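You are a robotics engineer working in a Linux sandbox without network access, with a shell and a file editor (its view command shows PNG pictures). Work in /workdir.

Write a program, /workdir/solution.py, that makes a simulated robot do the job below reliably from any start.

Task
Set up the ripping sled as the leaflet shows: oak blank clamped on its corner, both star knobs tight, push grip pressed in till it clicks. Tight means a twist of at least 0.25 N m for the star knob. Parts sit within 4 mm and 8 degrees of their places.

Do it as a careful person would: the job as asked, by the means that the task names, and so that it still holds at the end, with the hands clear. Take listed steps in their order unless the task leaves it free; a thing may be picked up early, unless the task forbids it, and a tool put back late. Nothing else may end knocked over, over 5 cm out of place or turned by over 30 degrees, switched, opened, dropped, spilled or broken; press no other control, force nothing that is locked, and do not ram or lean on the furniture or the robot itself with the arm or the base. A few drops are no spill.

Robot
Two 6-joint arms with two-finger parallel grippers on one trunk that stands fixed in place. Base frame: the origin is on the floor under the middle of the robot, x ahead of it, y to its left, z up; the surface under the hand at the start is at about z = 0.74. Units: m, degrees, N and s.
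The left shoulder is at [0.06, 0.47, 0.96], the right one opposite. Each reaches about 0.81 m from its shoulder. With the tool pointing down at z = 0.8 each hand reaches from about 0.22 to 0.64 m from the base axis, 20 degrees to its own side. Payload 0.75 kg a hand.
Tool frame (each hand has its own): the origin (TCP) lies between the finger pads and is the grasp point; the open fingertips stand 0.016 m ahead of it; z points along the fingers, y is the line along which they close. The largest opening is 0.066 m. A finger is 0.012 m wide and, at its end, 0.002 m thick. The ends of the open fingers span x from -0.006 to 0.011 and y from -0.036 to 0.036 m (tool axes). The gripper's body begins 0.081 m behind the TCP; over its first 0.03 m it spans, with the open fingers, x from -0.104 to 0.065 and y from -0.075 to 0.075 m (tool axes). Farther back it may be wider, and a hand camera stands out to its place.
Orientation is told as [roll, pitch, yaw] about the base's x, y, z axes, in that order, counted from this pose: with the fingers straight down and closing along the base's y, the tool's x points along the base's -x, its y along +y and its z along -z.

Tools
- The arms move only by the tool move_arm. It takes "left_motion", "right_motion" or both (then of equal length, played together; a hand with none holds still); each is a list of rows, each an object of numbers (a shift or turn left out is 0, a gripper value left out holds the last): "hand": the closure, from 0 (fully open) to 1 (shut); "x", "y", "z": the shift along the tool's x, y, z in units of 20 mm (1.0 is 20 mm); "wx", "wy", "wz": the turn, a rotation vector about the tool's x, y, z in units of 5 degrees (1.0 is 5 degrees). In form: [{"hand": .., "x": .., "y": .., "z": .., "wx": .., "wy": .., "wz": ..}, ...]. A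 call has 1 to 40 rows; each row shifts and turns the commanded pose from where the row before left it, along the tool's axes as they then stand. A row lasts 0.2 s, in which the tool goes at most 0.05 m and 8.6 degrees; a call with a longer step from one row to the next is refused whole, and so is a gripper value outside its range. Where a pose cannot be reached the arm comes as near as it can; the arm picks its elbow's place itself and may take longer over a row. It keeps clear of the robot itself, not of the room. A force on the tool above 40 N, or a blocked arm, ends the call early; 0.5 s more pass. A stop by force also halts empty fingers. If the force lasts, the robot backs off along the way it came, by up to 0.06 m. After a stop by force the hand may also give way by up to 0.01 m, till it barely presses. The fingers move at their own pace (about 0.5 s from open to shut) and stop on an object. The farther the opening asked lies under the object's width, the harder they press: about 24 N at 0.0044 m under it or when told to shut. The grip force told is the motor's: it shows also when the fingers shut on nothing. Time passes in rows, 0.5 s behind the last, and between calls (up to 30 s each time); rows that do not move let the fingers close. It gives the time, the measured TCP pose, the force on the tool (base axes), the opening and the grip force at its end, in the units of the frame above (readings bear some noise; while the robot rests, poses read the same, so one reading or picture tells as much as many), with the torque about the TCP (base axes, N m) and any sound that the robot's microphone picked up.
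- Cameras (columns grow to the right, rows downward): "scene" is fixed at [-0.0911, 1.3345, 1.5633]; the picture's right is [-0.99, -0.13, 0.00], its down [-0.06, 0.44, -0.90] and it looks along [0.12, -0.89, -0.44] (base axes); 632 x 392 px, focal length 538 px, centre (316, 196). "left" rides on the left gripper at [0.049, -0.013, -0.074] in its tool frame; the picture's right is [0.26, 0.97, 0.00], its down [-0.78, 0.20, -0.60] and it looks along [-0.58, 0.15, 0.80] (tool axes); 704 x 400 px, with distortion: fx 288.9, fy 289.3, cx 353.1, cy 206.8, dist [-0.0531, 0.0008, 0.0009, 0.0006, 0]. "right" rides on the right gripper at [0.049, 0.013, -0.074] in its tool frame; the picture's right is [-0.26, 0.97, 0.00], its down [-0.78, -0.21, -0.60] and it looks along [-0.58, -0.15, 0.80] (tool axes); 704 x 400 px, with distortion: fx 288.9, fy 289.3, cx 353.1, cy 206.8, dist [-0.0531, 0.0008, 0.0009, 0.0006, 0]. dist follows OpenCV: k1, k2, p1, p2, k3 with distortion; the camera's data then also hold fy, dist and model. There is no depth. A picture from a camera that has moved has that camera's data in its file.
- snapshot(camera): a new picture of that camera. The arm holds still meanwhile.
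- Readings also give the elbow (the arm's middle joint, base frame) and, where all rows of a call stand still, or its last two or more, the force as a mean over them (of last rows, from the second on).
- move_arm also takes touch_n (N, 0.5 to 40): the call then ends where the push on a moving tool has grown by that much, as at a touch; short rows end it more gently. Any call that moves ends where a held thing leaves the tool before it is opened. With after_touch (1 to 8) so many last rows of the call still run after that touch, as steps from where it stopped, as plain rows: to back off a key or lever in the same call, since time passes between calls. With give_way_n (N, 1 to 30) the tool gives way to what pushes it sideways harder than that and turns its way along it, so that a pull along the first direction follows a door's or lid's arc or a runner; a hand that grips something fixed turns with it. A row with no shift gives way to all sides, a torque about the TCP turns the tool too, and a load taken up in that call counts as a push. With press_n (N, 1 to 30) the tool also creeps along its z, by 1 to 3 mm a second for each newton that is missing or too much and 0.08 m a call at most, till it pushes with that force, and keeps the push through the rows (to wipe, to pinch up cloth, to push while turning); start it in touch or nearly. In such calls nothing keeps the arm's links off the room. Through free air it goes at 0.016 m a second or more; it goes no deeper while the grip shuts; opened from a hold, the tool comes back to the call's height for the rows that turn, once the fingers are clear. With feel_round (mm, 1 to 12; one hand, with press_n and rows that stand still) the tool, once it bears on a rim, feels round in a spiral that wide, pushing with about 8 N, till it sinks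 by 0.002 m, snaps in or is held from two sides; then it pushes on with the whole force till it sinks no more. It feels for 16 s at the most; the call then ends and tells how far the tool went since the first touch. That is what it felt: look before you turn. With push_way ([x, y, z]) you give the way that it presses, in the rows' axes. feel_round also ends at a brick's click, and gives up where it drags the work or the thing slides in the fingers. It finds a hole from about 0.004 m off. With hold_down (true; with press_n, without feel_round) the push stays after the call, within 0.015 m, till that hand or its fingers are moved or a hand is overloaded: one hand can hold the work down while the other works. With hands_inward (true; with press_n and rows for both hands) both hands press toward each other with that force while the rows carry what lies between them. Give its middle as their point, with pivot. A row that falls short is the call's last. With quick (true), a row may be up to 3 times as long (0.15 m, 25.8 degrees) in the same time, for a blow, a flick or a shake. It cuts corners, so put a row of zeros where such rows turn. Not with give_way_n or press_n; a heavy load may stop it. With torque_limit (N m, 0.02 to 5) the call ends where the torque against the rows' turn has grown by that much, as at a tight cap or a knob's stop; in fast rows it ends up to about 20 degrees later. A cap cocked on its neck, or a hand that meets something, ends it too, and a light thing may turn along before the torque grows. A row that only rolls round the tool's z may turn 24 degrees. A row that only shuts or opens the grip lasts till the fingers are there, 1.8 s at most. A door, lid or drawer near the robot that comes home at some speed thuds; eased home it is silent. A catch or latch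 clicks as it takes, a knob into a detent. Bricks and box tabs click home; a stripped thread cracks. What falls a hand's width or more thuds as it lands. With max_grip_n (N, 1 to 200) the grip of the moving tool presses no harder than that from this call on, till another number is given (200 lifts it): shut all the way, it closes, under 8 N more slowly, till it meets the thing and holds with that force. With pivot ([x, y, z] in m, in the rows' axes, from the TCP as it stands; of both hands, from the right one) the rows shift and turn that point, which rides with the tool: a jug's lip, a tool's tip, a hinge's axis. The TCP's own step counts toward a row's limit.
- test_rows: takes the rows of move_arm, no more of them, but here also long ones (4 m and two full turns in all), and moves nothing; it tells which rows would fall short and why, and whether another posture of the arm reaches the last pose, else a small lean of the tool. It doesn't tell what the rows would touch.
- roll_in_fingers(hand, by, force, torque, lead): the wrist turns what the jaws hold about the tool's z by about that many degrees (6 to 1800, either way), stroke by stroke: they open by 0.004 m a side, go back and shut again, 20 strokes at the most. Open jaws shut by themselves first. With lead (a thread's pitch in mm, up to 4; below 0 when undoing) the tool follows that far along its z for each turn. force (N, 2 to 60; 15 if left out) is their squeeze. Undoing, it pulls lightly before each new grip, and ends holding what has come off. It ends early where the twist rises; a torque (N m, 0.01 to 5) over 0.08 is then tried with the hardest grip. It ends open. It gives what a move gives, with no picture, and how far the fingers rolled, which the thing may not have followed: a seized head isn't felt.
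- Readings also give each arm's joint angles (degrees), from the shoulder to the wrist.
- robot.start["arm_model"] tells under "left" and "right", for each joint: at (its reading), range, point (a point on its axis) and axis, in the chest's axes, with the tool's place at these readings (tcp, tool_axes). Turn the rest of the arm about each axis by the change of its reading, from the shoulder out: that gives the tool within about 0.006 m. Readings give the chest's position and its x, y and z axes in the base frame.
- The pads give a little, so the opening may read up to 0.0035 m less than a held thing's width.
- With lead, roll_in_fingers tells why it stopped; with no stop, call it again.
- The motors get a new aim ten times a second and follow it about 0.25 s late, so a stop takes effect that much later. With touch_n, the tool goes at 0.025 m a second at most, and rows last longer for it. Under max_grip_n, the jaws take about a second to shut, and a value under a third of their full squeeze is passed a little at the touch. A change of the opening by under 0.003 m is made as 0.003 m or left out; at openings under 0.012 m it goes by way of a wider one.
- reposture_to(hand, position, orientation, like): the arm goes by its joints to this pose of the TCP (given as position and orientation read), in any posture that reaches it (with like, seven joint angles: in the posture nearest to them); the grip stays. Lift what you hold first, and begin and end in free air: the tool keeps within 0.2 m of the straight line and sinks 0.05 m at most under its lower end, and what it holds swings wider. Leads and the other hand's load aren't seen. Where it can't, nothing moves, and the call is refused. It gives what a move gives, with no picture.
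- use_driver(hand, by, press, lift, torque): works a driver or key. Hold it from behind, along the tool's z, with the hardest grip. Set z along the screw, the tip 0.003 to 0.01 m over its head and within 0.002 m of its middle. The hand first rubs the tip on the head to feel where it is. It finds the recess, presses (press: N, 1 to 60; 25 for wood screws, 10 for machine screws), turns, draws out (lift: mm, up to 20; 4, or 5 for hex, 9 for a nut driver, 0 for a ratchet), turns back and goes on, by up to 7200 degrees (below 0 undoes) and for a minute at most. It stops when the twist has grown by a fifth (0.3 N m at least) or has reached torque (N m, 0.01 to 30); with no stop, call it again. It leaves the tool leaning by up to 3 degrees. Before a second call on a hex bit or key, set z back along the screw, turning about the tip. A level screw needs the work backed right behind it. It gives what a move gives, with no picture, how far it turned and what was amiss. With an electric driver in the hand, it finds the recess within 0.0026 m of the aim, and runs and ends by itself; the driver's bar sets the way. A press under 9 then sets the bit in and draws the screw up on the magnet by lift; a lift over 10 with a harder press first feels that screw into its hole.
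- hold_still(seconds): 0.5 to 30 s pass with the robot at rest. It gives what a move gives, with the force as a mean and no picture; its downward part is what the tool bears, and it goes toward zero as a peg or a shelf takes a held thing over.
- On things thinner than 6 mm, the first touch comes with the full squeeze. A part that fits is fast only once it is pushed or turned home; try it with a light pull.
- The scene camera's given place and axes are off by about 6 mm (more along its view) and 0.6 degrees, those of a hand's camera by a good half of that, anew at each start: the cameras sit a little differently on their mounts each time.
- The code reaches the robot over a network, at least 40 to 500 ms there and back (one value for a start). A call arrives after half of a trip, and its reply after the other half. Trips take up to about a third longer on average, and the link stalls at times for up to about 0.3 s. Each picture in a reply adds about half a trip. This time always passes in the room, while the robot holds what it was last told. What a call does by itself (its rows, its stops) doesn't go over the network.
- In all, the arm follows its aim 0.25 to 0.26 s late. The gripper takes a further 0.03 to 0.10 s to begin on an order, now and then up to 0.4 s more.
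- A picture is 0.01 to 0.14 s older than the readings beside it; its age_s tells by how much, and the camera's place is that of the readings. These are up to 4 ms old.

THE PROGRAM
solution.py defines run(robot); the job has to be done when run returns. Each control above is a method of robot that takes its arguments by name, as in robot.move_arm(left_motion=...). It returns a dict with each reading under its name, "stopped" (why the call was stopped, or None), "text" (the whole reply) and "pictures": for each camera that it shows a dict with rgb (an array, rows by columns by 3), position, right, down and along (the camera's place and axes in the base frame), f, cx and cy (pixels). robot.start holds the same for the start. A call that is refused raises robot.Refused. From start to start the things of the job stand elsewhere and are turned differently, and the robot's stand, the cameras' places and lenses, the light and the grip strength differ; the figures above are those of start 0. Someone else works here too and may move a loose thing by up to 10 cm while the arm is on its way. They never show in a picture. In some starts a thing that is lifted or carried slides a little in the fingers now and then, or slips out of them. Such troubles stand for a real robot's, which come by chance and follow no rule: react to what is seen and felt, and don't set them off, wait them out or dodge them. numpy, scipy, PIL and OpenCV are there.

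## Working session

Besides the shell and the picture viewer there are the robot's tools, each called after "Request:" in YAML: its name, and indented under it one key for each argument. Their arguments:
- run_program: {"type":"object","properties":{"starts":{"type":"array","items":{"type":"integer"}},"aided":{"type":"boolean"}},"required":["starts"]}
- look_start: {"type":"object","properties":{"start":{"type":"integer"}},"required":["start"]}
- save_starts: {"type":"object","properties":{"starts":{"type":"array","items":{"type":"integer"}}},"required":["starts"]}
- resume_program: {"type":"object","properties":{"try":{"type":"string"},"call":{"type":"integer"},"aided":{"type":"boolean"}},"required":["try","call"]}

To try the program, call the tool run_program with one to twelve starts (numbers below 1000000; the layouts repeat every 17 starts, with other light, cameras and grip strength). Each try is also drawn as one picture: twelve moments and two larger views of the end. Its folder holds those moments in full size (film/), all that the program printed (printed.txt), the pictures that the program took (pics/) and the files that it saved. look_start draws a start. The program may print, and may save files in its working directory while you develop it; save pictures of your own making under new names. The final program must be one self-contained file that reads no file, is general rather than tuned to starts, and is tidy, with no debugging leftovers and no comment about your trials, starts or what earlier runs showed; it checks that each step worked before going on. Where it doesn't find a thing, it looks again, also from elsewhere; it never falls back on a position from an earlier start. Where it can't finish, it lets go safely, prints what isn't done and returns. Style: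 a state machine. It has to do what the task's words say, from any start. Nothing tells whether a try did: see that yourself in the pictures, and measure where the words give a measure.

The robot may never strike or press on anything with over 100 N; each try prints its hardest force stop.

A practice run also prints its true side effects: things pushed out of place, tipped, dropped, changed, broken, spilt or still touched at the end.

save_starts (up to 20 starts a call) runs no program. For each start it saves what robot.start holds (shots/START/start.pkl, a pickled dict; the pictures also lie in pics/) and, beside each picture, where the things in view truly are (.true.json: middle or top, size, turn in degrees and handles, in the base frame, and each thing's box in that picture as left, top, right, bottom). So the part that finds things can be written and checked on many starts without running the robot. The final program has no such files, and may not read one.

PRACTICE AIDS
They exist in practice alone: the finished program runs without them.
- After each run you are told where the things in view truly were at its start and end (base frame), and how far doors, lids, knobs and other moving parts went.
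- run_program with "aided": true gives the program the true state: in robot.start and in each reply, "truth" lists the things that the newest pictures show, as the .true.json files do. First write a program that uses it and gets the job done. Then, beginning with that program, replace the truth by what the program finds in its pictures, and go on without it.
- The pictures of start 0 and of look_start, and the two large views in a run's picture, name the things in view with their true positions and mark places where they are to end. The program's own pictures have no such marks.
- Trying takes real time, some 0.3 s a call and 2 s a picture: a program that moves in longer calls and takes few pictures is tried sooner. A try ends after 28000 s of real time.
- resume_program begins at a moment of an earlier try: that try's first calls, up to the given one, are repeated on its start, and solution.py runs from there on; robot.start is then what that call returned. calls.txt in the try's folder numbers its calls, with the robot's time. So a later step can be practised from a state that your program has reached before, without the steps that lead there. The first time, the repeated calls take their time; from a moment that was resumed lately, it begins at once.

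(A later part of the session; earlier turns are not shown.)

```bash
cd /workdir && cat src/b_shape.py src/c_view.py src/d_hand.py src/e_parts.py
```

```text
from a_geom import *


# ---------------------------------------------------------------- shapes

def prism_planes(outline, z0, z1):
    """Half-spaces n.p <= d of an upright prism over a convex, anticlockwise outline."""
    a = np.asarray(outline, float)
    along = unit(np.roll(a, -1, 0) - a)
    n = np.c_[along[:, 1], -along[:, 0]]
    sides = np.c_[n, np.zeros(len(a)), (n * a).sum(1)]
    return np.vstack([sides, [0, 0, 1, z1], [0, 0, -1, -z0]])


def rectangle(size_x, size_y, x=0.0, y=0.0):
    return np.array([[-1, -1], [1, -1], [1, 1], [-1, 1]]) * [size_x / 2, size_y / 2] + [x, y]


def polygon(radius, x=0.0, y=0.0, sides=12, turn=0.0):
    a = np.arange(sides) * 2 * math.pi / sides + turn
    return np.c_[x + radius * np.cos(a), y + radius * np.sin(a)]


def entry_exit(planes, starts, end):
    """The span of each segment from starts to end that lies within a convex solid."""
    room = planes[:, 3] - starts @ planes[:, :3].T
    rate = room - (planes[:, 3] - planes[:, :3] @ end)
    rate[np.abs(rate) < 1e-12] = 1e-12
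    t = room / rate
    return (np.maximum(np.where(rate < 0, t, -1).max(1), 0), np.minimum(np.where(rate > 0, t, 2).min(1), 1))


class Shape:
    """A rigid thing as its creases, its turned surfaces and its convex solids with their cavities."""

    def __init__(self, spacing=1.5 * MM):
        self.spacing = spacing
        self.points = np.zeros((0, 3))
        self.tangents = np.zeros((0, 3))
        self.turned = np.zeros((0, 6))
        self.solids = []

    def add(self, points, tangents):
        self.points = np.vstack([self.points, points])
        self.tangents = np.vstack([self.tangents, np.broadcast_to(tangents, points.shape)])

    def line(self, a, b):
        a, b = np.array(a, float), np.array(b, float)
        count = max(1, round(norm(b - a) / self.spacing) - 1)
        self.add(a + np.outer(np.arange(1, count + 1) / (count + 1), b - a), unit(b - a))

    def loop(self, outline, z):
        for a, b in zip(outline, np.roll(outline, -1, 0)):
            self.line([*a, z], [*b, z])

    def circle(self, radius, z, x=0.0, y=0.0):
        count = max(20, round(2 * math.pi * radius / self.spacing))
        ring = polygon(1, sides=count)
        self.add(np.c_[ring * radius + [x, y], np.full(count, z)], np.c_[-ring[:, 1], ring[:, 0], np.zeros(count)])

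    def cage(self, outline, z0, z1):
        self.loop(outline, z0)
        self.loop(outline, z1)
        for corner in outline:
            self.line([*corner, z0], [*corner, z1])

    def solid(self, planes, cavities=()):
        self.solids.append((planes, list(cavities)))

    def lathe(self, profile, x=0.0, y=0.0):
        """A turned surface; the profile lists (radius, height) going upward."""
        profile = np.asarray(profile, float)
        for a, b in zip(profile, profile[1:]):
            count = max(1, round(norm(b - a) / self.spacing))
            at = a + np.outer((np.arange(count) + 0.5) / count, b - a)
            along = unit(b - a)
            self.turned = np.vstack([self.turned, np.c_[at, np.tile([along[1], -along[0], x, y], (count, 1))]])

    def rod(self, radius, z0, z1, x=0.0, y=0.0, cavities=()):
        self.circle(radius, z0, x, y)
        self.circle(radius, z1, x, y)
        self.lathe([(radius, z0), (radius, z1)], x, y)
        self.solid(prism_planes(polygon(radius, x, y), z0, z1), cavities)

    def cloud(self):
        """Points on all creases and turned surfaces."""
        r, z, _, _, x, y = self.turned[::2].T
        return np.vstack([self.points] + [np.c_[x + r * c, y + r * s, z] for c, s in polygon(1, sides=8)])

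    def hides(self, points, eye):
        """Which of the points the shape hides from the eye."""
        hidden = np.zeros(len(points), bool)
        least = 0.7 * MM / np.linalg.norm(points - eye, axis=1)
        for planes, cavities in self.solids:
            t0, t1 = entry_exit(planes, points, eye)
            hit = np.flatnonzero((t1 - t0 > least) & ~hidden)
            for cavity in cavities:
                if len(hit):
                    c0, c1 = entry_exit(cavity, points[hit], eye)
                    open_span = np.maximum(np.minimum(c1, t1[hit]) - np.maximum(c0, t0[hit]), 0)
                    hit = hit[t1[hit] - t0[hit] - open_span > least[hit]]
            hidden[hit] = True
        return hidden

    def outlines(self, eye):
        """The points and tangents of all creases and contours that face the eye."""
        r, z, nr, nz, x, y = self.turned.T
        reach = np.hypot(eye[0] - x, eye[1] - y)
        cosine = (nr * r - nz * (eye[2] - z)) / (nr * reach + 1e-12)
        ok = np.abs(cosine) < 0.98
        r, z, nr, nz, x, y = np.tile(self.turned[ok], (2, 1)).T
        half = np.arccos(cosine[ok])
        angle = np.arctan2(eye[1] - y, eye[0] - x) + np.r_[half, -half]
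        c, s = np.cos(angle), np.sin(angle)
        contour = np.c_[x + r * c, y + r * s, z]
        points = np.vstack([self.points, contour])
        tangents = np.vstack([self.tangents, unit(np.cross(np.c_[nr * c, nr * s, nz], contour - eye))])
        seen = ~self.hides(points, eye)
        return points[seen], tangents[seen]
from b_shape import *


# ---------------------------------------------------------------- pictures

class View:
    """One picture of a hand camera, with its lens and the pixels that the fingers leave free."""

    BINS = 8

    def __init__(self, picture):
        self.focal = np.array([picture["f"], picture.get("fy", picture["f"])], float)
        self.centre = np.array([picture["cx"], picture["cy"]], float)
        self.dist = np.array(picture.get("dist", np.zeros(5)), float)
        self.rgb = np.asarray(picture["rgb"])
        self.image = cv2.GaussianBlur(self.rgb.astype(np.float32), (0, 0), 0.6)
        self.free = np.ones(self.rgb.shape[:2], np.uint8)
        self.fields, self.colours = {}, None

    def pixels(self, points):
        z = np.maximum(points[..., 2], 1e-4)
        x, y = points[..., 0] / z, points[..., 1] / z
        r2 = np.minimum(x * x + y * y, 4.0)
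        k1, k2, p1, p2, k3 = self.dist
        gain = 1 + r2 * (k1 + r2 * (k2 + r2 * k3))
        bent = [x * gain + 2 * p1 * x * y + p2 * (r2 + 2 * x * x), y * gain + p1 * (r2 + 2 * y * y) + 2 * p2 * x * y]
        return np.stack(bent, -1) * self.focal + self.centre

    def rays(self, pixels):
        K = np.array([[self.focal[0], 0, self.centre[0]], [0, self.focal[1], self.centre[1]], [0, 0, 1]])
        flat = cv2.undistortPointsIter(np.asarray(pixels, float).reshape(-1, 1, 2), K, self.dist, None, None,
                                       (3, 30, 1e-9))[:, 0]
        return np.c_[flat, np.ones(len(flat))]

    def cell(self, pixels):
        """Rows and columns of the pixels, and whether they lie in the free part of the picture."""
        height, width = self.free.shape
        col, row = np.rint(np.clip(pixels[..., 0], 0, width - 1)), np.rint(np.clip(pixels[..., 1], 0, height - 1))
        col, row = col.astype(int), row.astype(int)
        return row, col, (col > 1) & (col < width - 2) & (row > 1) & (row < height - 2) & (self.free[row, col] > 0)

    def shows(self, pixels):
        return self.cell(pixels)[2]

    def field(self, blur):
        """For each direction of the normal, how near each pixel lies to a clear edge."""
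        if blur not in self.fields:
            smooth = cv2.GaussianBlur(self.image, (0, 0), 0.8)
            level = 0.03 * smooth.mean(2) + 2
            gx, gy = cv2.Sobel(smooth, -1, 1, 0, scale=1 / 8), cv2.Sobel(smooth, -1, 0, 1, scale=1 / 8)
            xx, xy, yy = (gx * gx).mean(2), (gx * gy).mean(2), (gy * gy).mean(2)
            power = (xx + yy) / level ** 2
            clear = power / (power + 1) * cv2.erode(self.free, np.ones((3, 3), np.uint8))
            angle = 0.5 * np.arctan2(2 * xy, xx - yy)
            disc = cv2.getStructuringElement(cv2.MORPH_ELLIPSE, (2 * (blur // 2) + 1,) * 2)
            layers = [(clear * np.cos(angle - k * math.pi / self.BINS) ** 12).astype(np.float32)
                      for k in range(self.BINS)]
            self.fields[blur] = np.uint8([255 * cv2.GaussianBlur(cv2.dilate(layer, disc), (0, 0), blur / 3)
                                          for layer in layers])
        return self.fields[blur]

    def colour(self):
        """Log red and log blue against green, less the grey table's, and log brightness less that around."""
        if self.colours is None:
            logs = np.log(cv2.GaussianBlur(self.image, (0, 0), 1.0) + 8)
            tint, level = logs[..., ::2] - logs[..., 1:2], logs.mean(2)
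            grey = tint[(self.free > 0) & (level > 4.2) & (np.abs(tint[..., 0]) < 0.16)
                        & (tint[..., 1] - tint[..., 0] > -0.2)]
            white = np.median(grey, axis=0) if len(grey) > 2000 else 0.02
            around = cv2.medianBlur(np.uint8(np.where(self.free > 0, level, 4.8) * 40), 91) / 40
            self.colours = np.dstack([tint - white, level - around]).astype(np.float16)
        return self.colours.astype(np.float32)


def scan(view, shape, pose, motions, blur, most=160):
    """Scores the shape at pose @ motion for many small motions at once."""
    points, tangents = shape.outlines(inv(pose)[:3, 3])
    every = max(1, len(points) // most)
    points, tangents = points[::every], tangents[::every]
    poses = pose @ np.asarray(motions)
    turn = poses[:, :3, :3].transpose(0, 2, 1)
    seen = points @ turn + poses[:, None, :3, 3]
    at = view.pixels(seen)
    along = view.pixels(seen + 1e-4 * tangents @ turn) - at
    bins = np.rint(np.arctan2(along[..., 0], -along[..., 1]) * view.BINS / math.pi).astype(int) % view.BINS
    row, col, shown = view.cell(at)
    shown &= seen[..., 2] > 0.02
    return (view.field(blur)[bins, row, col] * shown).sum(1) / (255 * (shown.sum(1) + 0.1 * len(points) + 1e-9))


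def peaks(scores, motions, count, apart):
    """The best motions that differ from each other by more than so many metres."""
    marks = np.asarray(motions)[:, :3] @ np.array([[0.03, 0, 0, 1], [0, 0.03, 0, 1]]).T
    scores, best = np.array(scores), []
    while len(best) < count and scores.max() > 0:
        k = int(scores.argmax())
        best.append(motions[k])
        scores[np.abs(marks - marks[k]).max((1, 2)) < apart] = 0
    return best


def probe(view, shape, pose, reach, others):
    """Looks across the shape's outlines for edges: their offsets, their clearness, and how a motion shifts them."""
    points, tangents = shape.outlines(inv(pose)[:3, 3])
    seen = apply(pose, points)
    at = view.pixels(seen)
    ok = view.shows(at) & (seen[:, 2] > 0.02)
    for other, other_pose in others:
        back = inv(other_pose)
        ok[ok] = ~other.hides(apply(back, seen[ok]), back[:3, 3])
    if not ok.any():
        return np.zeros((0, 6)), np.zeros((0, 1)), np.zeros((0, 1))
    points, tangents, seen, at = points[ok], tangents[ok], seen[ok], at[ok]
    along = unit(view.pixels(seen + 1e-4 * tangents @ pose[:3, :3].T) - at)
    across = np.c_[along[:, 1], -along[:, 0]]
    rate = np.stack([((view.pixels(seen + 1e-5 * pose[:3, k]) - at) * across).sum(1) / 1e-5 for k in range(3)], 1)
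    step = 0.5 if reach < 5 else 1.0
    offsets = np.arange(-reach - 1.0, reach + 1.01, step)
    line = at[:, None] + offsets[None, :, None] * across[:, None]
    profile = sum(cv2.remap(view.image, (line + side * along[:, None]).astype(np.float32), None, cv2.INTER_CUBIC,
                            borderMode=cv2.BORDER_REPLICATE) for side in (-1, 0, 1)) / 3
    slope = np.linalg.norm(profile[:, 2:] - profile[:, :-2], axis=2) / (2 * step * math.sqrt(3))
    slope *= view.shows(line[:, 1:-1])
    before, here, after = slope[:, :-2], slope[:, 1:-1], slope[:, 2:]
    peak = (here > before) & (here >= after) & (before > 0) & (after > 0)
    found = offsets[2:-2] + peak * step * 0.5 * (before - after) / np.minimum(before - 2 * here + after, -1e-6)
    power = (peak * here / (0.03 * profile[:, 2:-2].mean(2) + 2)) ** 2
    return np.c_[rate, np.cross(points, rate)], found, power / (1 + power)


class Match:
    """A shape laid over the edges of one picture or more: its pose, what they tell of it, and how well it fits."""

    def __init__(self, pose, info, score, count):
        self.pose, self.info, self.score, self.count = pose, info, score, count

    @property
    def merit(self):
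        return self.score * self.count / (self.count + 15)


def fit(sights, shape, prior, cov, widths=(4, 2, 1.2, 0.8), start=None):
    """Fits the shape's pose to sights, each a view, its camera's pose and the (shape, pose) pairs in the way."""
    pose = prior if start is None else start
    stiffness = np.linalg.inv(cov)
    for width in widths:
        probes = []
        for view, camera, others in sights:
            back = inv(camera)
            probes.append(probe(view, shape, back @ pose, max(3, round(2.5 * width)),
                                [(other, back @ where) for other, where in others]))
        probes = [p for p in probes if len(p[0])]
        if not probes:
            return Match(prior, np.zeros((6, 6)), 0.0, 0)
        rate, found, clear = (np.vstack(part) for part in zip(*probes))
        step, pull = np.zeros(6), stiffness @ gap(pose, prior)
        for _ in range(5):
            weights = clear * np.exp(-0.5 * ((found - (rate @ step)[:, None]) / width) ** 2)
            total = weights.sum(1)
            trust = total / (total + 0.3) / (3 * width ** 2)
            info = rate.T @ (rate * trust[:, None])
            step = np.linalg.solve(info + stiffness, rate.T @ (trust * (weights * found).sum(1) / (total + 1e-9)) + pull)
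        pose = pose @ nudge(step)
    return Match(pose, info, float(weights.max(1).mean()), len(rate))
from c_view import *


# ---------------------------------------------------------------- the gripper

OPEN = 0.0661
TIP = 0.016
TIP_X = 0.0036
# A finger's corners in millimetres: x, distance out from its pad, z.
FINGER_EDGES = [((-1.3, -0.3, 16.0), (8.4, -0.3, 16.0)), ((-1.3, -0.3, 16.0), (-22.9, 6.0, -43.3)),
                ((8.4, 2.3, 16.0), (17.3, 21.4, -28.3)), ((2.4, 1.8, -1.7), (-12.8, 6.0, -43.3)),
                ((2.4, 1.8, -1.7), (9.5, 5.5, -38.3))]
FINGER_BLADE = [(-1.3, -0.3, 16), (8.4, -0.3, 16), (8.4, 2.3, 16), (-1.3, 2.3, 16), (19, 5, -34), (18.5, 24, -34),
                (-30, 8, -62), (-20, 30, -62), (16, 8, -62), (16, 34, -62)]
FINGER_ROOT = [(x, y, z) for y in (6, 28) for x, z in ((19, -34), (27, -42), (28, -51), (22, -58), (14, -70), (-10, -70))]


def on_fingers(corners, width):
    """The corners on both fingers at this opening, in the tool's frame."""
    points = np.array(corners, float) * MM + [0, width / 2, 0]
    return points, points * [1, -1, 1]


def finger_shape(width):
    shape = Shape(1.5 * MM)
    for edge in FINGER_EDGES:
        for a, b in on_fingers(edge, width):
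            shape.line(a, b)
    return shape


def free_pixels(view, mount, width):
    """Marks the pixels that the fingers don't cover."""
    free = np.ones(view.free.shape, np.uint8)
    share = np.linspace(0, 1, 9)[:, None, None, None]
    for corners in (FINGER_BLADE, FINGER_ROOT):
        for points in on_fingers(corners, width):
            seen = apply(inv(mount), (points[:, None] * share + points[None] * (1 - share)).reshape(-1, 3))
            seen = seen[np.hypot(seen[:, 0], seen[:, 1]) < 2 * seen[:, 2]]
            if len(seen):
                cv2.fillConvexPoly(free, cv2.convexHull(np.rint(view.pixels(seen)).astype(np.int32)), 0)
    return cv2.erode(free, np.ones((5, 5), np.uint8))


def find_mount(views, width, told):
    """Where the camera truly sits in the tool's frame, from the fingers' edges in its pictures."""
    shape = finger_shape(width)
    across, along = np.arange(-10, 10.1, 2) * MM, np.arange(-24, 24.1, 3) * MM
    motions = np.array([shift(*told[:3, :3] @ (x, y, z)) for x in across for y in across for z in along])
    scores = sum(scan(view, shape, inv(told), motions, 9, 100) for view in views)
    sights = [(view, told, []) for view in views]
    best = max((fit(sights, shape, np.eye(4), spread(8, 8, 8, 0.5, 0.5, 0.5), (5, 3, 2, 1.2, 0.8, 0.8), motion)
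                for motion in peaks(scores, motions, 5, 3 * MM)), key=lambda match: match.score)
    return inv(best.pose) @ told, best.score
from d_hand import *


# ---------------------------------------------------------------- the kit, in millimetres

def mm(*values):
    return np.array(values, float) * MM


def box_shape(size_x, size_y, height, x=0.0, cavities=(), spacing=1.5):
    shape = Shape(spacing * MM)
    outline = rectangle(*mm(size_x, size_y, x))
    shape.cage(outline, 0, height * MM)
    shape.solid(prism_planes(outline, 0, height * MM), cavities)
    return shape


def sled_shape():
    """The origin is the middle of the plate's top; the holes for posts and grip are on its +x side."""
    shape, cavities = Shape(3 * MM), []
    plate = rectangle(*mm(129, 300))
    shape.loop(plate, 0)
    shape.circle(*mm(6.05, 0, 38, 0))
    for side in (-1, 1):
        for size_x, size_y, y, depth in ((49.3, 37.3, 70, 8), (31.2, 17.2, 129, 14)):
            pocket = rectangle(*mm(size_x, size_y, -32, side * y))
            shape.loop(pocket, 0)
            shape.loop(pocket, -depth * MM)
            cavities.append(prism_planes(pocket, -depth * MM, 0.01))
        stud = mm(10, side * 70)
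        shape.circle(*mm(6.25, 0, 44, side * 70))
        shape.lathe([mm(3.95, 40), mm(3.95, 74)], *stud)
        shape.circle(*mm(3.1, 76), *stud)
        shape.solid(prism_planes(polygon(3.95 * MM, *stud), 0, 75.5 * MM))
    shape.solid(prism_planes(plate, -18 * MM, 0), cavities)
    return shape


def vee_shape():
    shape = Shape(1.5 * MM)
    profile = mm((-24, 0), (24, 0), (24, 29.8), (14, 29.8), (0, 15.8), (-14, 29.8), (-24, 29.8))
    for (x, z), (x0, z0) in zip(profile, np.roll(profile, 1, 0)):
        shape.line((x, -18 * MM, z), (x, 18 * MM, z))
        for y in mm(-18, 18):
            shape.line((x, y, z), (x0, y, z0))
    groove = np.array([[1, 0, -1, -15.8 * MM], [-1, 0, -1, -15.8 * MM]]) / math.sqrt(2)
    shape.solid(prism_planes(rectangle(*mm(48, 36)), 0, 29.8 * MM), [groove])
    return shape


def post_shape():
    shape = Shape(1.2 * MM)
    shape.rod(*mm(5.7, 0, 13))
    shape.rod(*mm(11, 13, 62))
    shape.lathe(mm((3.95, 62), (3.95, 73)))
    shape.circle(*mm(3.95, 62))
    shape.circle(*mm(2.55, 74.8))
    shape.solid(prism_planes(polygon(3.95 * MM), *mm(62, 74)))
    return shape


def grip_shape():
    shape = Shape(1.2 * MM)
    profile = mm((12.2, 12.8), (11.4, 19), (9.4, 24), (9.3, 37), (10.8, 44), (14.3, 50), (16.6, 55), (17.4, 60),
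                 (17.2, 65), (16.4, 69), (14.5, 72), (9.6, 75.3), (4, 77.3))
    shape.rod(*mm(5.95, 0, 12.8))
    shape.circle(*profile[0])
    shape.lathe(profile)
    for radius, z0, z1 in ((11.6, 12.8, 18), (9, 18, 74), (13.8, 50, 71.5), (16.2, 55, 68.5)):
        shape.solid(prism_planes(polygon(radius * MM), *mm(z0, z1)))
    return shape


def bar_shape():
    """The origin lies under the stud's hole; the hole for the heel post's pin is on its +x side."""
    shape = box_shape(100.3, 23.8, 15.9, -4)
    for x in (0, 34):
        shape.circle(*mm(4.95, 15.9, x))
    return shape


def washer_shape():
    shape = Shape(1.0 * MM)
    shape.circle(*mm(12.1, 2))
    shape.circle(*mm(4.5, 2))
    shape.solid(prism_planes(polygon(11.8 * MM), 0, 1.8 * MM))
    return shape


def knob_shape():
    """A lobe points along x."""
    shape = Shape(1.2 * MM)
    angle = np.arange(96) * 2 * math.pi / 96
    for mean, z in ((16.75, 23), (18.3, 12.8)):
        radius = mean + 1.57 * np.cos(6 * angle)
        rim = np.c_[radius * np.cos(angle), radius * np.sin(angle), np.full(96, z)] * MM
        shape.add(rim, unit(np.roll(rim, -1, 0) - np.roll(rim, 1, 0)))
    shape.circle(*mm(6.4, 23))
    shape.circle(*mm(4.4, 23))
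    shape.rod(*mm(9.7, 0, 12.8))
    shape.solid(prism_planes(polygon(19 * MM, sides=6), *mm(13.3, 22.8)))
    return shape


def blank_shape():
    """The origin is the blank's middle; it is long along y."""
    shape = Shape(2.5 * MM)
    outline = rectangle(*mm(29.8, 238.5))
    shape.cage(outline, *mm(-14.9, 14.9))
    shape.solid(prism_planes(outline, *mm(-14.9, 14.9)))
    return shape


def rack_shape():
    shape = box_shape(176, 36, 18, spacing=2.5)
    for x in (-65, 65):
        shape.circle(*mm(6.5, 18, x))
    return shape


def rail_shape():
    """The holder of the washers: a flat foot with a ridge along it."""
    shape = box_shape(90, 40, 4, spacing=2)
    ridge = rectangle(*mm(90, 8))
    shape.loop(ridge, 12 * MM)
    shape.solid(prism_planes(ridge, 0, 12 * MM))
    return shape


def rest(height, about_x=0, about_y=0):
    return frame(rot_y(about_y * DEG) @ rot_x(about_x * DEG), (0, 0, height * MM))


class Kind:
    """One kind of thing.

    tint: its log red and log blue against green, beside the table's; rests: the ways it can lie, the usual one
    first; turns: how many turns about its z leave it the same; flips: the same for turns about its x or y;
    pinches: where the fingers may take it: the point between the pads, their axis, the width there, a demerit.
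    """

    def __init__(self, name, shape, tint, rests, turns, flips=(1, 1), pinches=(), count=1, leans=False):
        self.name, self.shape, self.tint, self.rests, self.turns = name, shape, tint, rests, turns
        self.pinches, self.count, self.leans, self.round = pinches, count, leans, turns > 12
        self.cloud = shape.cloud()
        self.middle = np.round((self.cloud.min(0) + self.cloud.max(0)) / 2, 5)
        self.radius = float(np.linalg.norm(self.cloud - self.middle, axis=1).max())
        self.alike = np.array([shift(*self.middle) @ frame(rot_z(a) @ rot_y(b) @ rot_x(c)) @ shift(*-self.middle)
                               for a in circle(turns) for b in circle(flips[1]) for c in circle(flips[0])])

    def lying(self, pose):
        """The number of the rest that this pose comes nearest to."""
        return int(np.argmax([((way @ self.alike)[:, 2, :3] @ pose[2, :3]).max() for way in self.rests]))


SLED = Kind("sled", sled_shape(), (0.12, -0.27), [rest(21)], 1)
RACK = Kind("rack", rack_shape(), (0.16, -0.26), [rest(0)], 2)
RAIL = Kind("washer rail", rail_shape(), (0.17, -0.28), [rest(0)], 2)
VEE = Kind("vee block", vee_shape(), (0.28, -0.21), [rest(0), rest(24, 0, 90), rest(18, 90), rest(29.8, 180)], 2,
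           count=2, pinches=[((0, 0, 15), "y", 36, 0), ((15, 0, 19), "y", 36, 2), ((0, 0, 17), "x", 48, 0.3)])
STOP = Kind("end stop", box_shape(29.4, 15.4, 51.7), (0.74, -0.23), [rest(0), rest(7.7, 90), rest(14.7, 0, 90)], 2, (2, 1),
            count=2, pinches=[((0, 0, z), axis, width, (z - 26) / 20) for z in (26, 35, 44) for axis, width in (("y", 16), ("x", 30))])
GRIP = Kind("push grip", grip_shape(), (0.28, -0.2), [rest(10.1, 0, 83)], 24,
            leans=True, pinches=[((0, 0, 21), "y", 21.6, 0), ((0, 0, 29), "y", 18.8, 0), ((0, 0, 61), "y", 34.8, 1)])
POST = Kind("heel post", post_shape(), (0.23, -0.33), [rest(0), rest(11, 0, 90)], 24,
            count=2, pinches=[((0, 0, z), "y", 22, (z - 28) / 20) for z in (28, 40, 52)])
BLANK = Kind("blank", blank_shape(), (0.21, -0.38), [rest(14.9)], 2, (1, 4),
             pinches=[((0, y, 0), "x", 30, y / 12) for y in (0, 22)])
BAR = Kind("clamp bar", bar_shape(), (0.7, -0.07), [rest(0), rest(11.9, 90)], 1, (2, 1),
           count=2, pinches=[((x, 0, 8.5), "y", 24, abs(x) / 25) for x in (0, 17, -22)] + [((-20, 0, 8), "z", 16, 2)])
WASHER = Kind("washer", washer_shape(), None, [rest(0), rest(5, 0, 38)], 24, (2, 1),
              count=2, leans=True, pinches=[((0, 0, 1), "y", 24, 0), ((0, 0, 4), "y", 24, 1.5)])
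KNOB = Kind("star knob", knob_shape(), (0, 0), [rest(0), rest(8.4, 0, 60), rest(23, 180)], 6,
            count=2, pinches=[((0, 0, 18), "y", 35.2, 0)])
KINDS = [RACK, RAIL, BLANK, BAR, VEE, STOP, POST, GRIP, KNOB, WASHER]
```

```bash
cd /workdir && cat src/g_space.py src/h_find.py src/i_plan.py
```

```text
from f_arm import *


# ---------------------------------------------------------------- free space

GRIPPER_BOXES = [((-25, 25), (-75, 75), (-108, -81)), ((25, 66), (-30, 30), (-100, -68)),
                 ((-106, -25), (-24, 24), (-150, -98)), ((-30, 30), (-32, 32), (-215, -108))]
# A finger's sections: z, then its span in x and its span out from the pad.
FINGER_SECTIONS = np.array([(16, -1.3, 8.4, 0, 2.3), (-34, -19.5, 19, 5, 24), (-50, -25, 28, 6.5, 28), (-81, -25, 22, 8, 32)])


def skin(spans, spacing):
    """Points on the faces of a box."""
    axes = [np.linspace(a, b, max(2, round((b - a) / spacing) + 1)) for a, b in spans]
    grid = np.stack(np.meshgrid(*axes), -1).reshape(-1, 3)
    return grid[np.isclose(grid[:, :, None], np.array(spans)[None]).any((1, 2))]


def finger_skin():
    rings = []
    for z in (16, 12, 7, 2, -4, -10, -17, -25, -34, -42, -50, -60, -70):
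        x0, x1, y0, y1 = (np.interp(-z, -FINGER_SECTIONS[:, 0], column) for column in FINGER_SECTIONS[:, 1:].T)
        ring = skin(((x0, x1), (y0, y1), (0, 1000)), 5.5 - z / 12 if z < 0 else 5)
        ring = ring[ring[:, 2] == np.unique(ring[:, 2])[1]]
        rings.append(ring * [1, 1, 0] + [0, 0, z])
    return np.vstack(rings)


BODY_SKIN = np.vstack([skin(spans, 17) for spans in GRIPPER_BOXES]) * MM
BODY_MARGIN = 4 * MM
FINGER_SKIN = finger_skin()


def solid_tops(planes, x, y):
    """How high a convex solid reaches over these spots; minus infinity beside it."""
    room = planes[:, 3] - x[..., None] * planes[:, 0] - y[..., None] * planes[:, 1]
    slope = np.where(np.abs(planes[:, 2]) < 1e-6, 1e-6, planes[:, 2])
    top = np.where(slope > 0, room / slope, np.inf).min(-1)
    bottom = np.where(slope < 0, room / slope, -np.inf).max(-1)
    return np.where(top > bottom, top, -np.inf)


class Space:
    """How far any point is from the table and from what stands on it."""

    CELL = 2.5 * MM
    LAYER = 3 * MM
    CORNER = np.array([0.0, -0.8])
    X, Y = np.meshgrid(np.arange(400) * CELL + CORNER[0], np.arange(640) * CELL + CORNER[1], indexing="ij")
    FAR = 0.04

    def __init__(self, table, clutter, bare, bodies):
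        self.table = table
        self.heights = clutter.copy()
        for shape, pose in bodies:
            self.stamp(self.heights, shape, shift(z=-table) @ pose)
        self.open = cv2.distanceTransform(np.uint8(bare & (self.heights < MM)), cv2.DIST_L2, 3) * self.CELL
        self.levels = np.r_[np.arange(40) * self.LAYER, 0.12 + np.arange(16) * 4 * self.LAYER]
        self.distance = np.empty((len(self.levels),) + self.X.shape, np.float16)
        below = np.zeros(self.X.shape, np.float32)
        for k, level in enumerate(self.levels):
            beside = cv2.distanceTransform((self.heights < level).astype(np.uint8), cv2.DIST_L2, 3) * self.CELL
            rise = level - self.levels[max(k - 1, 0)]
            below = np.minimum(np.minimum(np.maximum(beside - self.CELL / 2, 0), below + rise), self.FAR)
            self.distance[k] = below

    @classmethod
    def cells(cls, points):
        index = np.rint((points[..., :2] - cls.CORNER) / cls.CELL).astype(np.intp)
        return np.clip(index[..., 0], 0, cls.X.shape[0] - 1), np.clip(index[..., 1], 0, cls.X.shape[1] - 1)

    @classmethod
    def stamp(cls, heights, shape, pose):
        rows, cols = cls.cells(apply(pose, shape.cloud()))
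        area = np.s_[max(rows.min() - 8, 0):rows.max() + 9, max(cols.min() - 8, 0):cols.max() + 9]
        for planes, _ in shape.solids:
            normals = planes[:, :3] @ pose[:3, :3].T
            placed = np.c_[normals, planes[:, 3] + normals @ pose[:3, 3]]
            heights[area] = np.maximum(heights[area], solid_tops(placed, cls.X[area], cls.Y[area]))

    def clear(self, poses, points):
        """For each pose, the least distance of these points of it from anything; below zero within something."""
        where = np.float32(points) @ np.float32(poses[..., :3, :3]).swapaxes(-1, -2) + np.float32(poses[..., None, :3, 3])
        rows, cols = self.cells(where)
        z = where[..., 2] - self.table
        layer = np.clip(np.searchsorted(self.levels, z) - 1, 0, len(self.levels) - 1)
        over = z - self.heights[rows, cols]
        return np.minimum(self.distance[layer, rows, cols] + self.LAYER / 2, over).min(-1)

    def room(self, poses, points):
        """For each pose, how much bare table there is all round under these points of it."""
        return self.open[self.cells(points @ poses[:, :3, :3].swapaxes(1, 2) + poses[:, None, :3, 3])].min(1)

    def gripper(self, poses, width):
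        """The fingers' clearance, or the body's less a margin for it."""
        fingers = self.clear(poses, np.vstack(on_fingers(FINGER_SKIN, width)))
        return np.minimum(fingers, self.clear(poses, BODY_SKIN) - BODY_MARGIN)
from g_space import *


# ---------------------------------------------------------------- finding things

class Thing:
    """A thing on the table, in a hand, or in its seat on the sled."""

    def __init__(self, kind, pose, carrier=None):
        self.kind, self.seat = kind, None
        self.place(pose, carrier)

    def place(self, pose, carrier=None):
        """It is at this pose, and from now on rides with the carrier, if any."""
        self.carrier, self.local = carrier, inv(carrier.pose()) @ pose if carrier else pose

    @property
    def pose(self):
        return self.carrier.pose() @ self.local if self.carrier else self.local

    @property
    def middle(self):
        return apply(self.pose, self.kind.middle)


def bodies(things, but=None):
    return [(thing.kind.shape, thing.pose) for thing in things if thing is not but]


def likeness(view, tint):
    """How much each pixel has this tint; no tint at all stands for black."""
    colour = view.colour()
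    off = np.linalg.norm(colour[..., :2] - np.float32(tint), axis=2) / (0.045 + 0.14 * norm(tint))
    return np.exp(-0.5 * off ** 2) * (1 if any(tint) else np.clip(-colour[..., 2] / 0.25 - 0.4, 0, 1))


def from_above(sight, image, height):
    """The image laid on a level plane, cell by cell; zero where it doesn't reach."""
    x, y = Space.X[::4, ::4], Space.Y[::4, ::4]
    seen = apply(inv(sight.camera), np.stack([x, y, np.full(x.shape, height)], -1))
    covered = (seen[..., 2] > 0.55 * np.hypot(seen[..., 0], seen[..., 1])) & (np.linalg.norm(seen, axis=2) < 0.62)
    at = np.dstack([sight.view.pixels(seen), covered]).astype(np.float32)
    at = cv2.warpAffine(at, np.array([[4.0, 0, 0], [0, 4, 0]]), Space.X.shape[::-1])
    return cv2.remap(image, np.where(at[..., 2:] > 0.999, at[..., :2], np.float32(-9)), None, cv2.INTER_NEAREST)


def colour_seeds(kind, way, sights, floor, taken, count):
    """The places on the table where the pictures show the most of this kind's colour within its footprint."""
    middle, level = apply(way, kind.middle), floor + np.median(apply(way, kind.cloud)[:, 2])
    total = sum(from_above(sight, np.float32(np.dstack([likeness(sight.view, kind.tint) * sight.view.free,
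                                                        sight.view.free])), level) for sight in sights)
    plan = total[..., 0] / (total[..., 1] + 0.4 + len(sights) / 12) * ~taken
    footprint = (apply(way, kind.cloud) - middle)[:, :2]
    half = int(kind.radius / Space.CELL) + 6
    yaws, responses = np.arange(0, 180, 6 if kind.radius > 0.045 else 30) * DEG, []
    for yaw in yaws:
        inside = np.zeros((2 * half + 1,) * 2, np.float32)
        corners = np.rint((footprint @ rot_z(yaw)[:2, :2].T)[:, ::-1] / Space.CELL + half).astype(np.int32)
        cv2.fillConvexPoly(inside, cv2.convexHull(corners), 1)
        around = cv2.dilate(inside, np.ones((9, 9))) - inside
        responses.append(cv2.filter2D(plan, -1, inside / inside.sum() - 0.7 * around / around.sum()))
    best, seeds = np.max(responses, 0), []
    while len(seeds) < count and best.max() > 0.12:
        cell = np.unravel_index(best.argmax(), best.shape)
        spot = (Space.X[cell], Space.Y[cell], floor)
        seeds.append(frame(rot_z(yaws[np.argmax([response[cell] for response in responses])]), spot))
        best[np.hypot(Space.X - spot[0], Space.Y - spot[1]) < max(0.025, kind.radius / 2)] = 0
    return seeds


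def nearest(sights, kind, spot, count):
    """The sights that show the most of a thing at this spot from nearest by."""
    ring = spot + np.c_[polygon(0.7 * kind.radius), np.full(12, 0.01)]
    worth = []
    for sight in sights:
        seen = apply(inv(sight.camera), ring)
        worth.append((sight.view.shows(sight.view.pixels(seen)) & (seen[:, 2] > 0.03)).mean() / norm(seen.mean(0)))
    return [sights[k] for k in np.argsort(worth)[::-1][:count] if worth[k] > 1.1]


def resting(kind, pose, across, turn, rise=1.0, lean=0.3):
    """How far a resting thing may be from a pose, in its own axes; millimetres and degrees."""
    if kind.leans:
        rise, lean = max(rise, 3), max(lean, 7)
    change = adjoint(inv(pose) @ shift(*apply(pose, kind.middle)))
    return change @ spread(across, across, rise, lean, lean, turn) @ change.T


def lay_over(kind, pose, cov, sights, others, widths=(4, 2.5, 1.5, 1, 0.8)):
    return fit([(sight.view, sight.camera, others) for sight in sights], kind.shape, pose, cov, widths)


def search(kind, way, seed, reach, sights, others, keep=2):
    """Looks for a thing that lies this way within reach of the seed, and gives its best matches."""
    sights = nearest(sights, kind, seed[:3, 3], 6)
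    if not sights:
        return []
    if kind.radius > 0.045:
        yaws = [a + half for a in range(-8, 9, 4) for half in (0, 180)[:3 - kind.turns]]
    else:
        upright = abs(way[2, 2]) > 0.99
        yaws = [0] if upright and kind.round else np.arange(0, 360 / (kind.turns if upright else 1), 12)
    steps = np.arange(-reach, reach + MM, 3 * MM)
    shifts = np.array([shift(x, y) for x in steps for y in steps])
    poses, scores = [], []
    for yaw in yaws:
        pose = seed @ frame(rot_z(yaw * DEG)) @ shift(*-apply(way, kind.middle)[:2]) @ way
        poses.append(shifts @ pose)
        scores.append(sum(scan(sight.view, kind.shape, inv(sight.camera) @ pose, inv(pose) @ poses[-1],
                               5 if norm(sight.camera[:3, 3] - seed[:3, 3]) > 0.22 else 9, 80) for sight in sights[:3]))
    return [lay_over(kind, pose, resting(kind, pose, 4, 6), sights, others)
            for pose in peaks(np.concatenate(scores), np.concatenate(poses), keep, 9 * MM)]


def roam(sight, pose, cov, others):
    """Looks for the sled within a few centimetres and degrees of a pose."""
    motions = np.array([frame(rot_z(a * DEG), mm(x, y, z)) for a in range(-12, 13, 3) for x in range(-42, 43, 6)
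                        for y in range(-42, 43, 6) for z in (-20, 0, 20)])
    scores = scan(sight.view, SLED.shape, inv(sight.camera) @ pose, motions, 13)
    return max((fit([(sight.view, sight.camera, others)], SLED.shape, pose, cov, (8, 5, 3, 2, 1.2, 0.8, 0.8), pose @ motion)
                for motion in peaks(scores, motions, 4, 8 * MM)), key=lambda match: match.merit)


def find_sled(sight, table, cov):
    """The best match for the sled anywhere in a picture."""
    seeds = colour_seeds(SLED, SLED.rests[0], [sight], table, np.zeros(Space.X.shape, bool), 2)
    return max((roam(sight, seed @ frame(rot_z(turn)) @ SLED.rests[0], cov, []) for seed in seeds for turn in circle(2)),
               key=lambda match: match.merit, default=Match(None, None, 0.0, 0))


def tinted(kind, pose, sights):
    """How much of this kind's colour the pictures show at a pose."""
    inner = apply(pose, 0.6 * kind.cloud[::5] + 0.4 * kind.middle)
    values = []
    for sight in nearest(sights, kind, apply(pose, kind.middle), 4):
        row, col, shown = sight.view.cell(sight.view.pixels(apply(inv(sight.camera), inner)))
        values += list(likeness(sight.view, kind.tint)[row[shown], col[shown]])
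    return np.mean(values) if values else 0.0


def footprints(things, table, margin=0.0):
    heights = np.zeros(Space.X.shape, np.float32)
    for shape, pose in bodies(things):
        Space.stamp(heights, shape, shift(z=-table) @ pose)
    return cv2.distanceTransform(np.uint8(heights < MM), cv2.DIST_L2, 3) * Space.CELL <= margin


def apart(kind, pose, thing):
    """Whether a thing of this kind at this pose is clear of another one's inside."""
    inner = apply(inv(thing.pose) @ pose, 0.5 * (kind.cloud[::4] + kind.middle))
    within = np.any([(inner @ planes[:, :3].T < planes[:, 3]).all(1) for planes, _ in thing.kind.shape.solids], 0)
    return within.mean() < 0.15 and (thing.kind is not kind or norm(apply(pose, kind.middle) - thing.middle) > 0.014)


def find(kind, ways, sights, table, known, count):
    """Up to so many things of this kind, lying in one of these ways, that are not among the known ones."""
    matches, others = [], bodies(known)
    for way in ways:
        if kind.tint is not None:
            seeds = [(seed, 12 * MM) for seed in colour_seeds(kind, way, sights, table, footprints(known, table),
                                                              count + (3 if kind.radius > 0.045 else 11))]
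        else:
            seeds = [(thing.pose @ shift(x, 0, 12 * MM - 1.4 * way[2, 3]), 24 * MM)
                     for thing in known if thing.kind is RAIL for x in mm(-24, 24)]
        for seed, reach in seeds:
            matches += search(kind, way, seed, reach, sights, others)
    found = []
    for match in sorted(matches, key=lambda match: -match.merit):
        if (len(found) < count and match.merit > 0.46 and all(apart(kind, match.pose, thing) for thing in known + found)
                and (kind.tint is None or tinted(kind, match.pose, sights) > (0.4 if any(kind.tint) else 0.15))):
            found.append(Thing(kind, match.pose))
            found[-1].merit = match.merit  #dev
    find.rest = [m.merit for m in matches if all(apart(kind, m.pose, thing) for thing in known + found)]  #dev
    return found


def silhouettes(sight, things):
    """The pixels that these things cover, with a margin."""
    covered = np.zeros(sight.view.free.shape, np.uint8)
    for thing in things:
        seen = apply(inv(sight.camera) @ thing.pose, thing.kind.cloud[::3])
        seen = seen[seen[:, 2] > 0.5 * np.hypot(seen[:, 0], seen[:, 1])]
        if len(seen):
            cv2.fillConvexPoly(covered, cv2.convexHull(np.rint(sight.view.pixels(seen)).astype(np.int32)), 1)
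    return cv2.dilate(covered, np.ones((11, 11))) > 0


def carve(sights, table, things):
    """How high things that aren't known reach over each cell, and which cells were seen to be bare table."""
    votes = []
    for sight in sights:
        view = sight.view
        marked = (np.linalg.norm(view.colour()[..., :2], axis=2) > 0.1) | (view.field(3).max(0) > 150)
        telling = (cv2.erode(view.free, np.ones((5, 5))) > 0) & ~silhouettes(sight, things)
        votes.append(np.uint8(np.dstack([marked & telling, ~marked & telling])))
    heights, standing, bare = np.zeros(Space.X.shape, np.float32), True, None
    for height in np.r_[2:40:6, 40:260:15] * MM:
        marks, clears = np.moveaxis(sum(from_above(sight, vote, table + height) for sight, vote in zip(sights, votes)), 2, 0)
        standing = standing & (marks >= 2) & (marks >= 3.0 * clears)
        heights[standing] = height * 1.25 + MM
        bare = (clears >= 2) & (clears >= 3.0 * marks) if bare is None else bare
    return cv2.dilate(cv2.erode(heights, np.ones((2, 2))), np.ones((3, 3))), bare
from h_find import *


# ---------------------------------------------------------------- grasps and plans

PAD = np.array([TIP_X, 0, TIP - 4 * MM])
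SLACK = 8 * MM
CORNERS = np.vstack([skin(spans, 1000) for spans in GRIPPER_BOXES]) * MM


class Seat:
    """A part's place on the sled, and how deep the part goes down into it."""

    def __init__(self, kind, x, y, z, depth, roll=0):
        self.kind, self.depth, self.done = kind, depth * MM, False
        self.pose = frame(rot_y(roll * DEG), mm(x, y, z))
        self.turns = np.array([frame(rot_z(a)) for a in circle(24)]) if kind is KNOB else kind.alike


class Hold:
    """A grasp of one arm: the tool's pose in the part's frame, the part's width there, and the cost so far."""

    def __init__(self, arm, kind, grasp, width, cost):
        self.arm, self.kind, self.grasp, self.width, self.cost = arm, kind, grasp, width, cost
        self.shut, self.least = grasp, width
        self.widest = np.abs(apply(inv(grasp), kind.cloud)[:, 1]).max() < width / 2 + 2 * MM or kind is BAR

    def way_out(self, tools):
        """The way that the open hand leaves the part: straight up where the part lets it, else along the fingers."""
        return np.where(self.widest & (np.abs(tools[..., 2:3, 1]) < 0.3), UP, -tools[..., :3, 2])


def between_fingers(points, width):
    """Whether the fingers, shut to this width, and the palm keep clear of these points in the tool's frame."""
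    x, y, z = points.T / MM
    x0, x1, flare = (np.interp(-z, -FINGER_SECTIONS[:, 0], column) for column in FINGER_SECTIONS[:, 1:4].T)
    return z.min() > -60 and not ((z < 16) & (x > x0) & (x < x1) & (np.abs(y) > width / MM / 2 + flare + 0.8)).any()


@functools.lru_cache(None)
def grasps(kind):
    """The grasps all round each of the kind's pinches, with their widths and demerits."""
    found = []
    for point, axis, width, demerit in kind.pinches:
        across = {"x": rot_z(90 * DEG), "y": np.eye(3), "z": rot_x(90 * DEG)}[axis]
        for flip, angle in itertools.product(circle(2), circle(60)):
            R = across @ rot_y(angle) @ DOWN @ rot_z(flip)
            grasp = frame(R, mm(*point) - R @ PAD)
            if (between_fingers(apply(inv(grasp), kind.cloud), width * MM)
                    and all(np.abs(kind.alike @ grasp - other).max((1, 2)).min() > 5e-4 for other, _, _ in found)):
                found.append((grasp, width * MM, demerit))
    return found


def strain(hold, space, tools, rise, rough=False):
    """How awkward it is to take up or set down a part with the tool at these poses; infinite where it won't do.

    The part goes straight up or down by rise. A rough reckoning heeds the table but not what stands on it.
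    """
    flat = tools.reshape(-1, 4, 4)
    cost = np.full(len(flat), np.inf)
    at = np.flatnonzero(flat[:, 2, 2] < -0.42)
    tips = np.vstack(on_fingers(FINGER_SKIN[FINGER_SKIN[:, 2] == 16], hold.width + SLACK))
    low = np.minimum((flat[at, 2, :3] @ tips.T).min(1), (flat[at, 2, :3] @ CORNERS.T).min(1) - BODY_MARGIN)
    at = at[low + flat[at, 2, 3] > space.table + 0.8 * MM]
    if not len(at):
        return cost.reshape(tools.shape[:-2])
    ways = np.repeat(flat[at][None], 3, 0)
    ways[1, :, :3, 3] += 0.035 * hold.way_out(flat[at])
    ways[2, :, 2, 3] += rise
    q, spare = hold.arm.joints(ways)
    spare, room = spare.min(0), hold.arm.room(q).min(0)
    ok = (spare > 5 * MM) & (room > 6 * DEG) & (np.ptp(q, axis=0).max(-1) < 1)
    at, ways = at[ok], ways[:, ok]
    cost[at] = (4 * np.maximum(1 - spare[ok] / 0.025, 0) ** 2 + 3 * np.maximum(1 - room[ok] / (28 * DEG), 0) ** 2
                + (np.arccos(-flat[at, 2, 2].clip(-1, 1)) / (40 * DEG)) ** 2 + 0.5 * np.maximum(flat[at, 2, 0], 0))
    if len(at) and not rough:
        steps = [ways[0] + share * (ways[k] - ways[0]) for k, share in ((0, 0), (1, 0.3), (1, 0.7), (2, 0.3), (2, 1))]
        clear = space.gripper(np.array(steps), hold.width + SLACK).min(0)
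        cost[at] += np.where(clear > 0.7 * MM, 5 * np.maximum(1 - clear / (7 * MM), 0) ** 2, np.inf)
    return cost.reshape(tools.shape[:-2])


class Plan:
    """A hold, the pose at which to let go of the part, the seat there if any, and the cost of the whole way."""

    def __init__(self, hold=None, target=None, seat=None, cost=np.inf):
        self.hold, self.target, self.seat, self.cost = hold, target, seat, cost


class Planner:
    """Plans a part's way to a seat: at once if one hand can do it, else by a stop on the way."""

    LIFT = 0.045

    def __init__(self, arms, space, sled, kind):
        self.arms, self.space, self.sled, self.kind = arms, space, sled, kind

    def reach(self, hold, poses, turns, rise, rough=False):
        """For each pose of the part: the hold's cost with the strain there, and the best of the equal turns."""
        costs = strain(hold, self.space, poses[:, None] @ turns @ hold.grasp, rise, rough)
        return hold.cost + costs.min(1), turns[costs.argmin(1)]

    def holds(self, pose, turns, rise):
        """All ways to take the part at this pose."""
        found = []
        for arm in self.arms:
            for grasp, width, demerit in grasps(self.kind):
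                (cost,), (turn,) = self.reach(Hold(arm, self.kind, grasp, width, demerit), pose[None], turns, rise)
                if cost < np.inf:
                    found.append(Hold(arm, self.kind, turn @ grasp, width, cost))
        return sorted(found, key=lambda hold: hold.cost)

    def skewed(self, pose):
        """Ways to take a part that is hard to reach with the fingers askew to its faces."""
        found = []
        for grasp, width, demerit in grasps(self.kind):
            tools = pose @ self.kind.alike @ grasp
            for tool in tools[(tools[:, 2, 2] < -0.5) & (np.abs(tools[:, 2, 1]) < 0.13)]:
                pad, level = shift(*apply(tool, PAD)), unit(np.cross(tool[:3, 1], UP))
                for yaw, lean in itertools.product(np.radians([-32, -22, -11, 0, 11, 22, 32]), np.radians([-10, 0, 10])):
                    askew = pad @ frame(rot_z(yaw) @ rot(lean * level)) @ inv(pad) @ tool
                    across = apply(inv(askew) @ pose, self.kind.cloud)
                    wide = max(2 * np.abs(across[np.abs(across[:, 0] - TIP_X) < 7 * MM, 1]).max(), width)
                    for arm in self.arms:
                        hold = Hold(arm, self.kind, inv(pose) @ askew, wide, demerit + 6 * abs(yaw) + 12 * abs(lean))
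                        hold.widest, hold.shut, hold.least = True, inv(pose) @ tool, width
                        hold.cost += strain(hold, self.space, askew, self.LIFT)
                        if hold.cost < np.inf and wide < OPEN - SLACK:
                            found.append(hold)
        return sorted(found, key=lambda hold: hold.cost)

    def direct(self, holds, seat):
        goal, best = self.sled @ seat.pose, Plan()
        for hold in holds:
            (cost,), (turn,) = self.reach(hold, (shift(z=2 * MM) @ goal)[None], seat.turns, seat.depth + 0.02)
            if cost < best.cost:
                best = Plan(hold, goal @ turn, seat, cost)
        return best

    def stops(self, spots):
        """The poses in which the part could be set down on free spots of the table, and their demerits."""
        poses, demerits = [], []
        for number, way in enumerate(self.kind.rests[:1 if self.kind is WASHER else 3]):
            upright = abs(way[2, 2]) > 0.99
            yaws = [0] if upright and self.kind.round else circle(24)[:24 // (self.kind.turns if upright else 1)]
            turned = np.array([frame(rot_z(yaw)) @ shift(*-apply(way, self.kind.middle)[:2]) @ way for yaw in yaws])
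            placed = (np.array([shift(x, y, self.space.table) for x, y in spots])[:, None] @ turned).reshape(-1, 4, 4)
            room = self.space.room(placed, self.kind.cloud[::9])
            poses.append(placed[room > 10 * MM])
            demerits.append(3 * np.maximum(1 - room[room > 10 * MM] / 0.035, 0) + 2 * number
                            + (4 if self.kind in (POST, WASHER) else 0))
        return np.vstack(poses), np.concatenate(demerits)

    def indirect(self, holds, seat, spots, spare_seats):
        """The best way by a stop on the table or in another seat; failing that, a stop that eases the way."""
        ends = self.holds(shift(z=2 * MM) @ self.sled @ seat.pose, seat.turns, seat.depth + 0.02)[:30]
        poses, demerits = self.stops(spots)
        poses = np.vstack([poses] + [(shift(z=2 * MM) @ self.sled @ other.pose)[None] for other in spare_seats])
        seats, demerits = [None] * len(demerits) + spare_seats, np.r_[demerits, [0.5] * len(spare_seats)]
        detour = 25 + 8 * np.array([self.kind.lying(pose) for pose in poses]) + 40 * np.max(
            [np.linalg.norm(poses[:, :3, 3] - arm.shoulder, axis=1) for arm in self.arms], 0)

        def costs(chosen, rough):
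            down = [self.reach(hold, poses[chosen], self.kind.alike, self.LIFT, rough) for hold in holds[:40]]
            onward = [self.reach(hold, poses[chosen], self.kind.alike, self.LIFT, rough)[0] for hold in ends]
            return np.array([cost for cost, _ in down]) + np.min(onward + [detour[chosen]], 0) + demerits[chosen] + 3, down

        order = np.argsort(costs(np.arange(len(poses)), True)[0].min(0))
        best = Plan()
        for chosen in (order[:40], order[40:200:4], order[200:2000:45]):
            if len(chosen) and best.cost > 15:
                total, down = costs(chosen, False)
                h, k = np.unravel_index(total.argmin(), total.shape)
                if total[h, k] < best.cost:
                    other = seats[chosen[k]]
                    target = (self.sled @ other.pose if other else poses[chosen[k]]) @ down[h][1][k]
                    best = Plan(holds[h], target, other, total[h, k])
        return best
```

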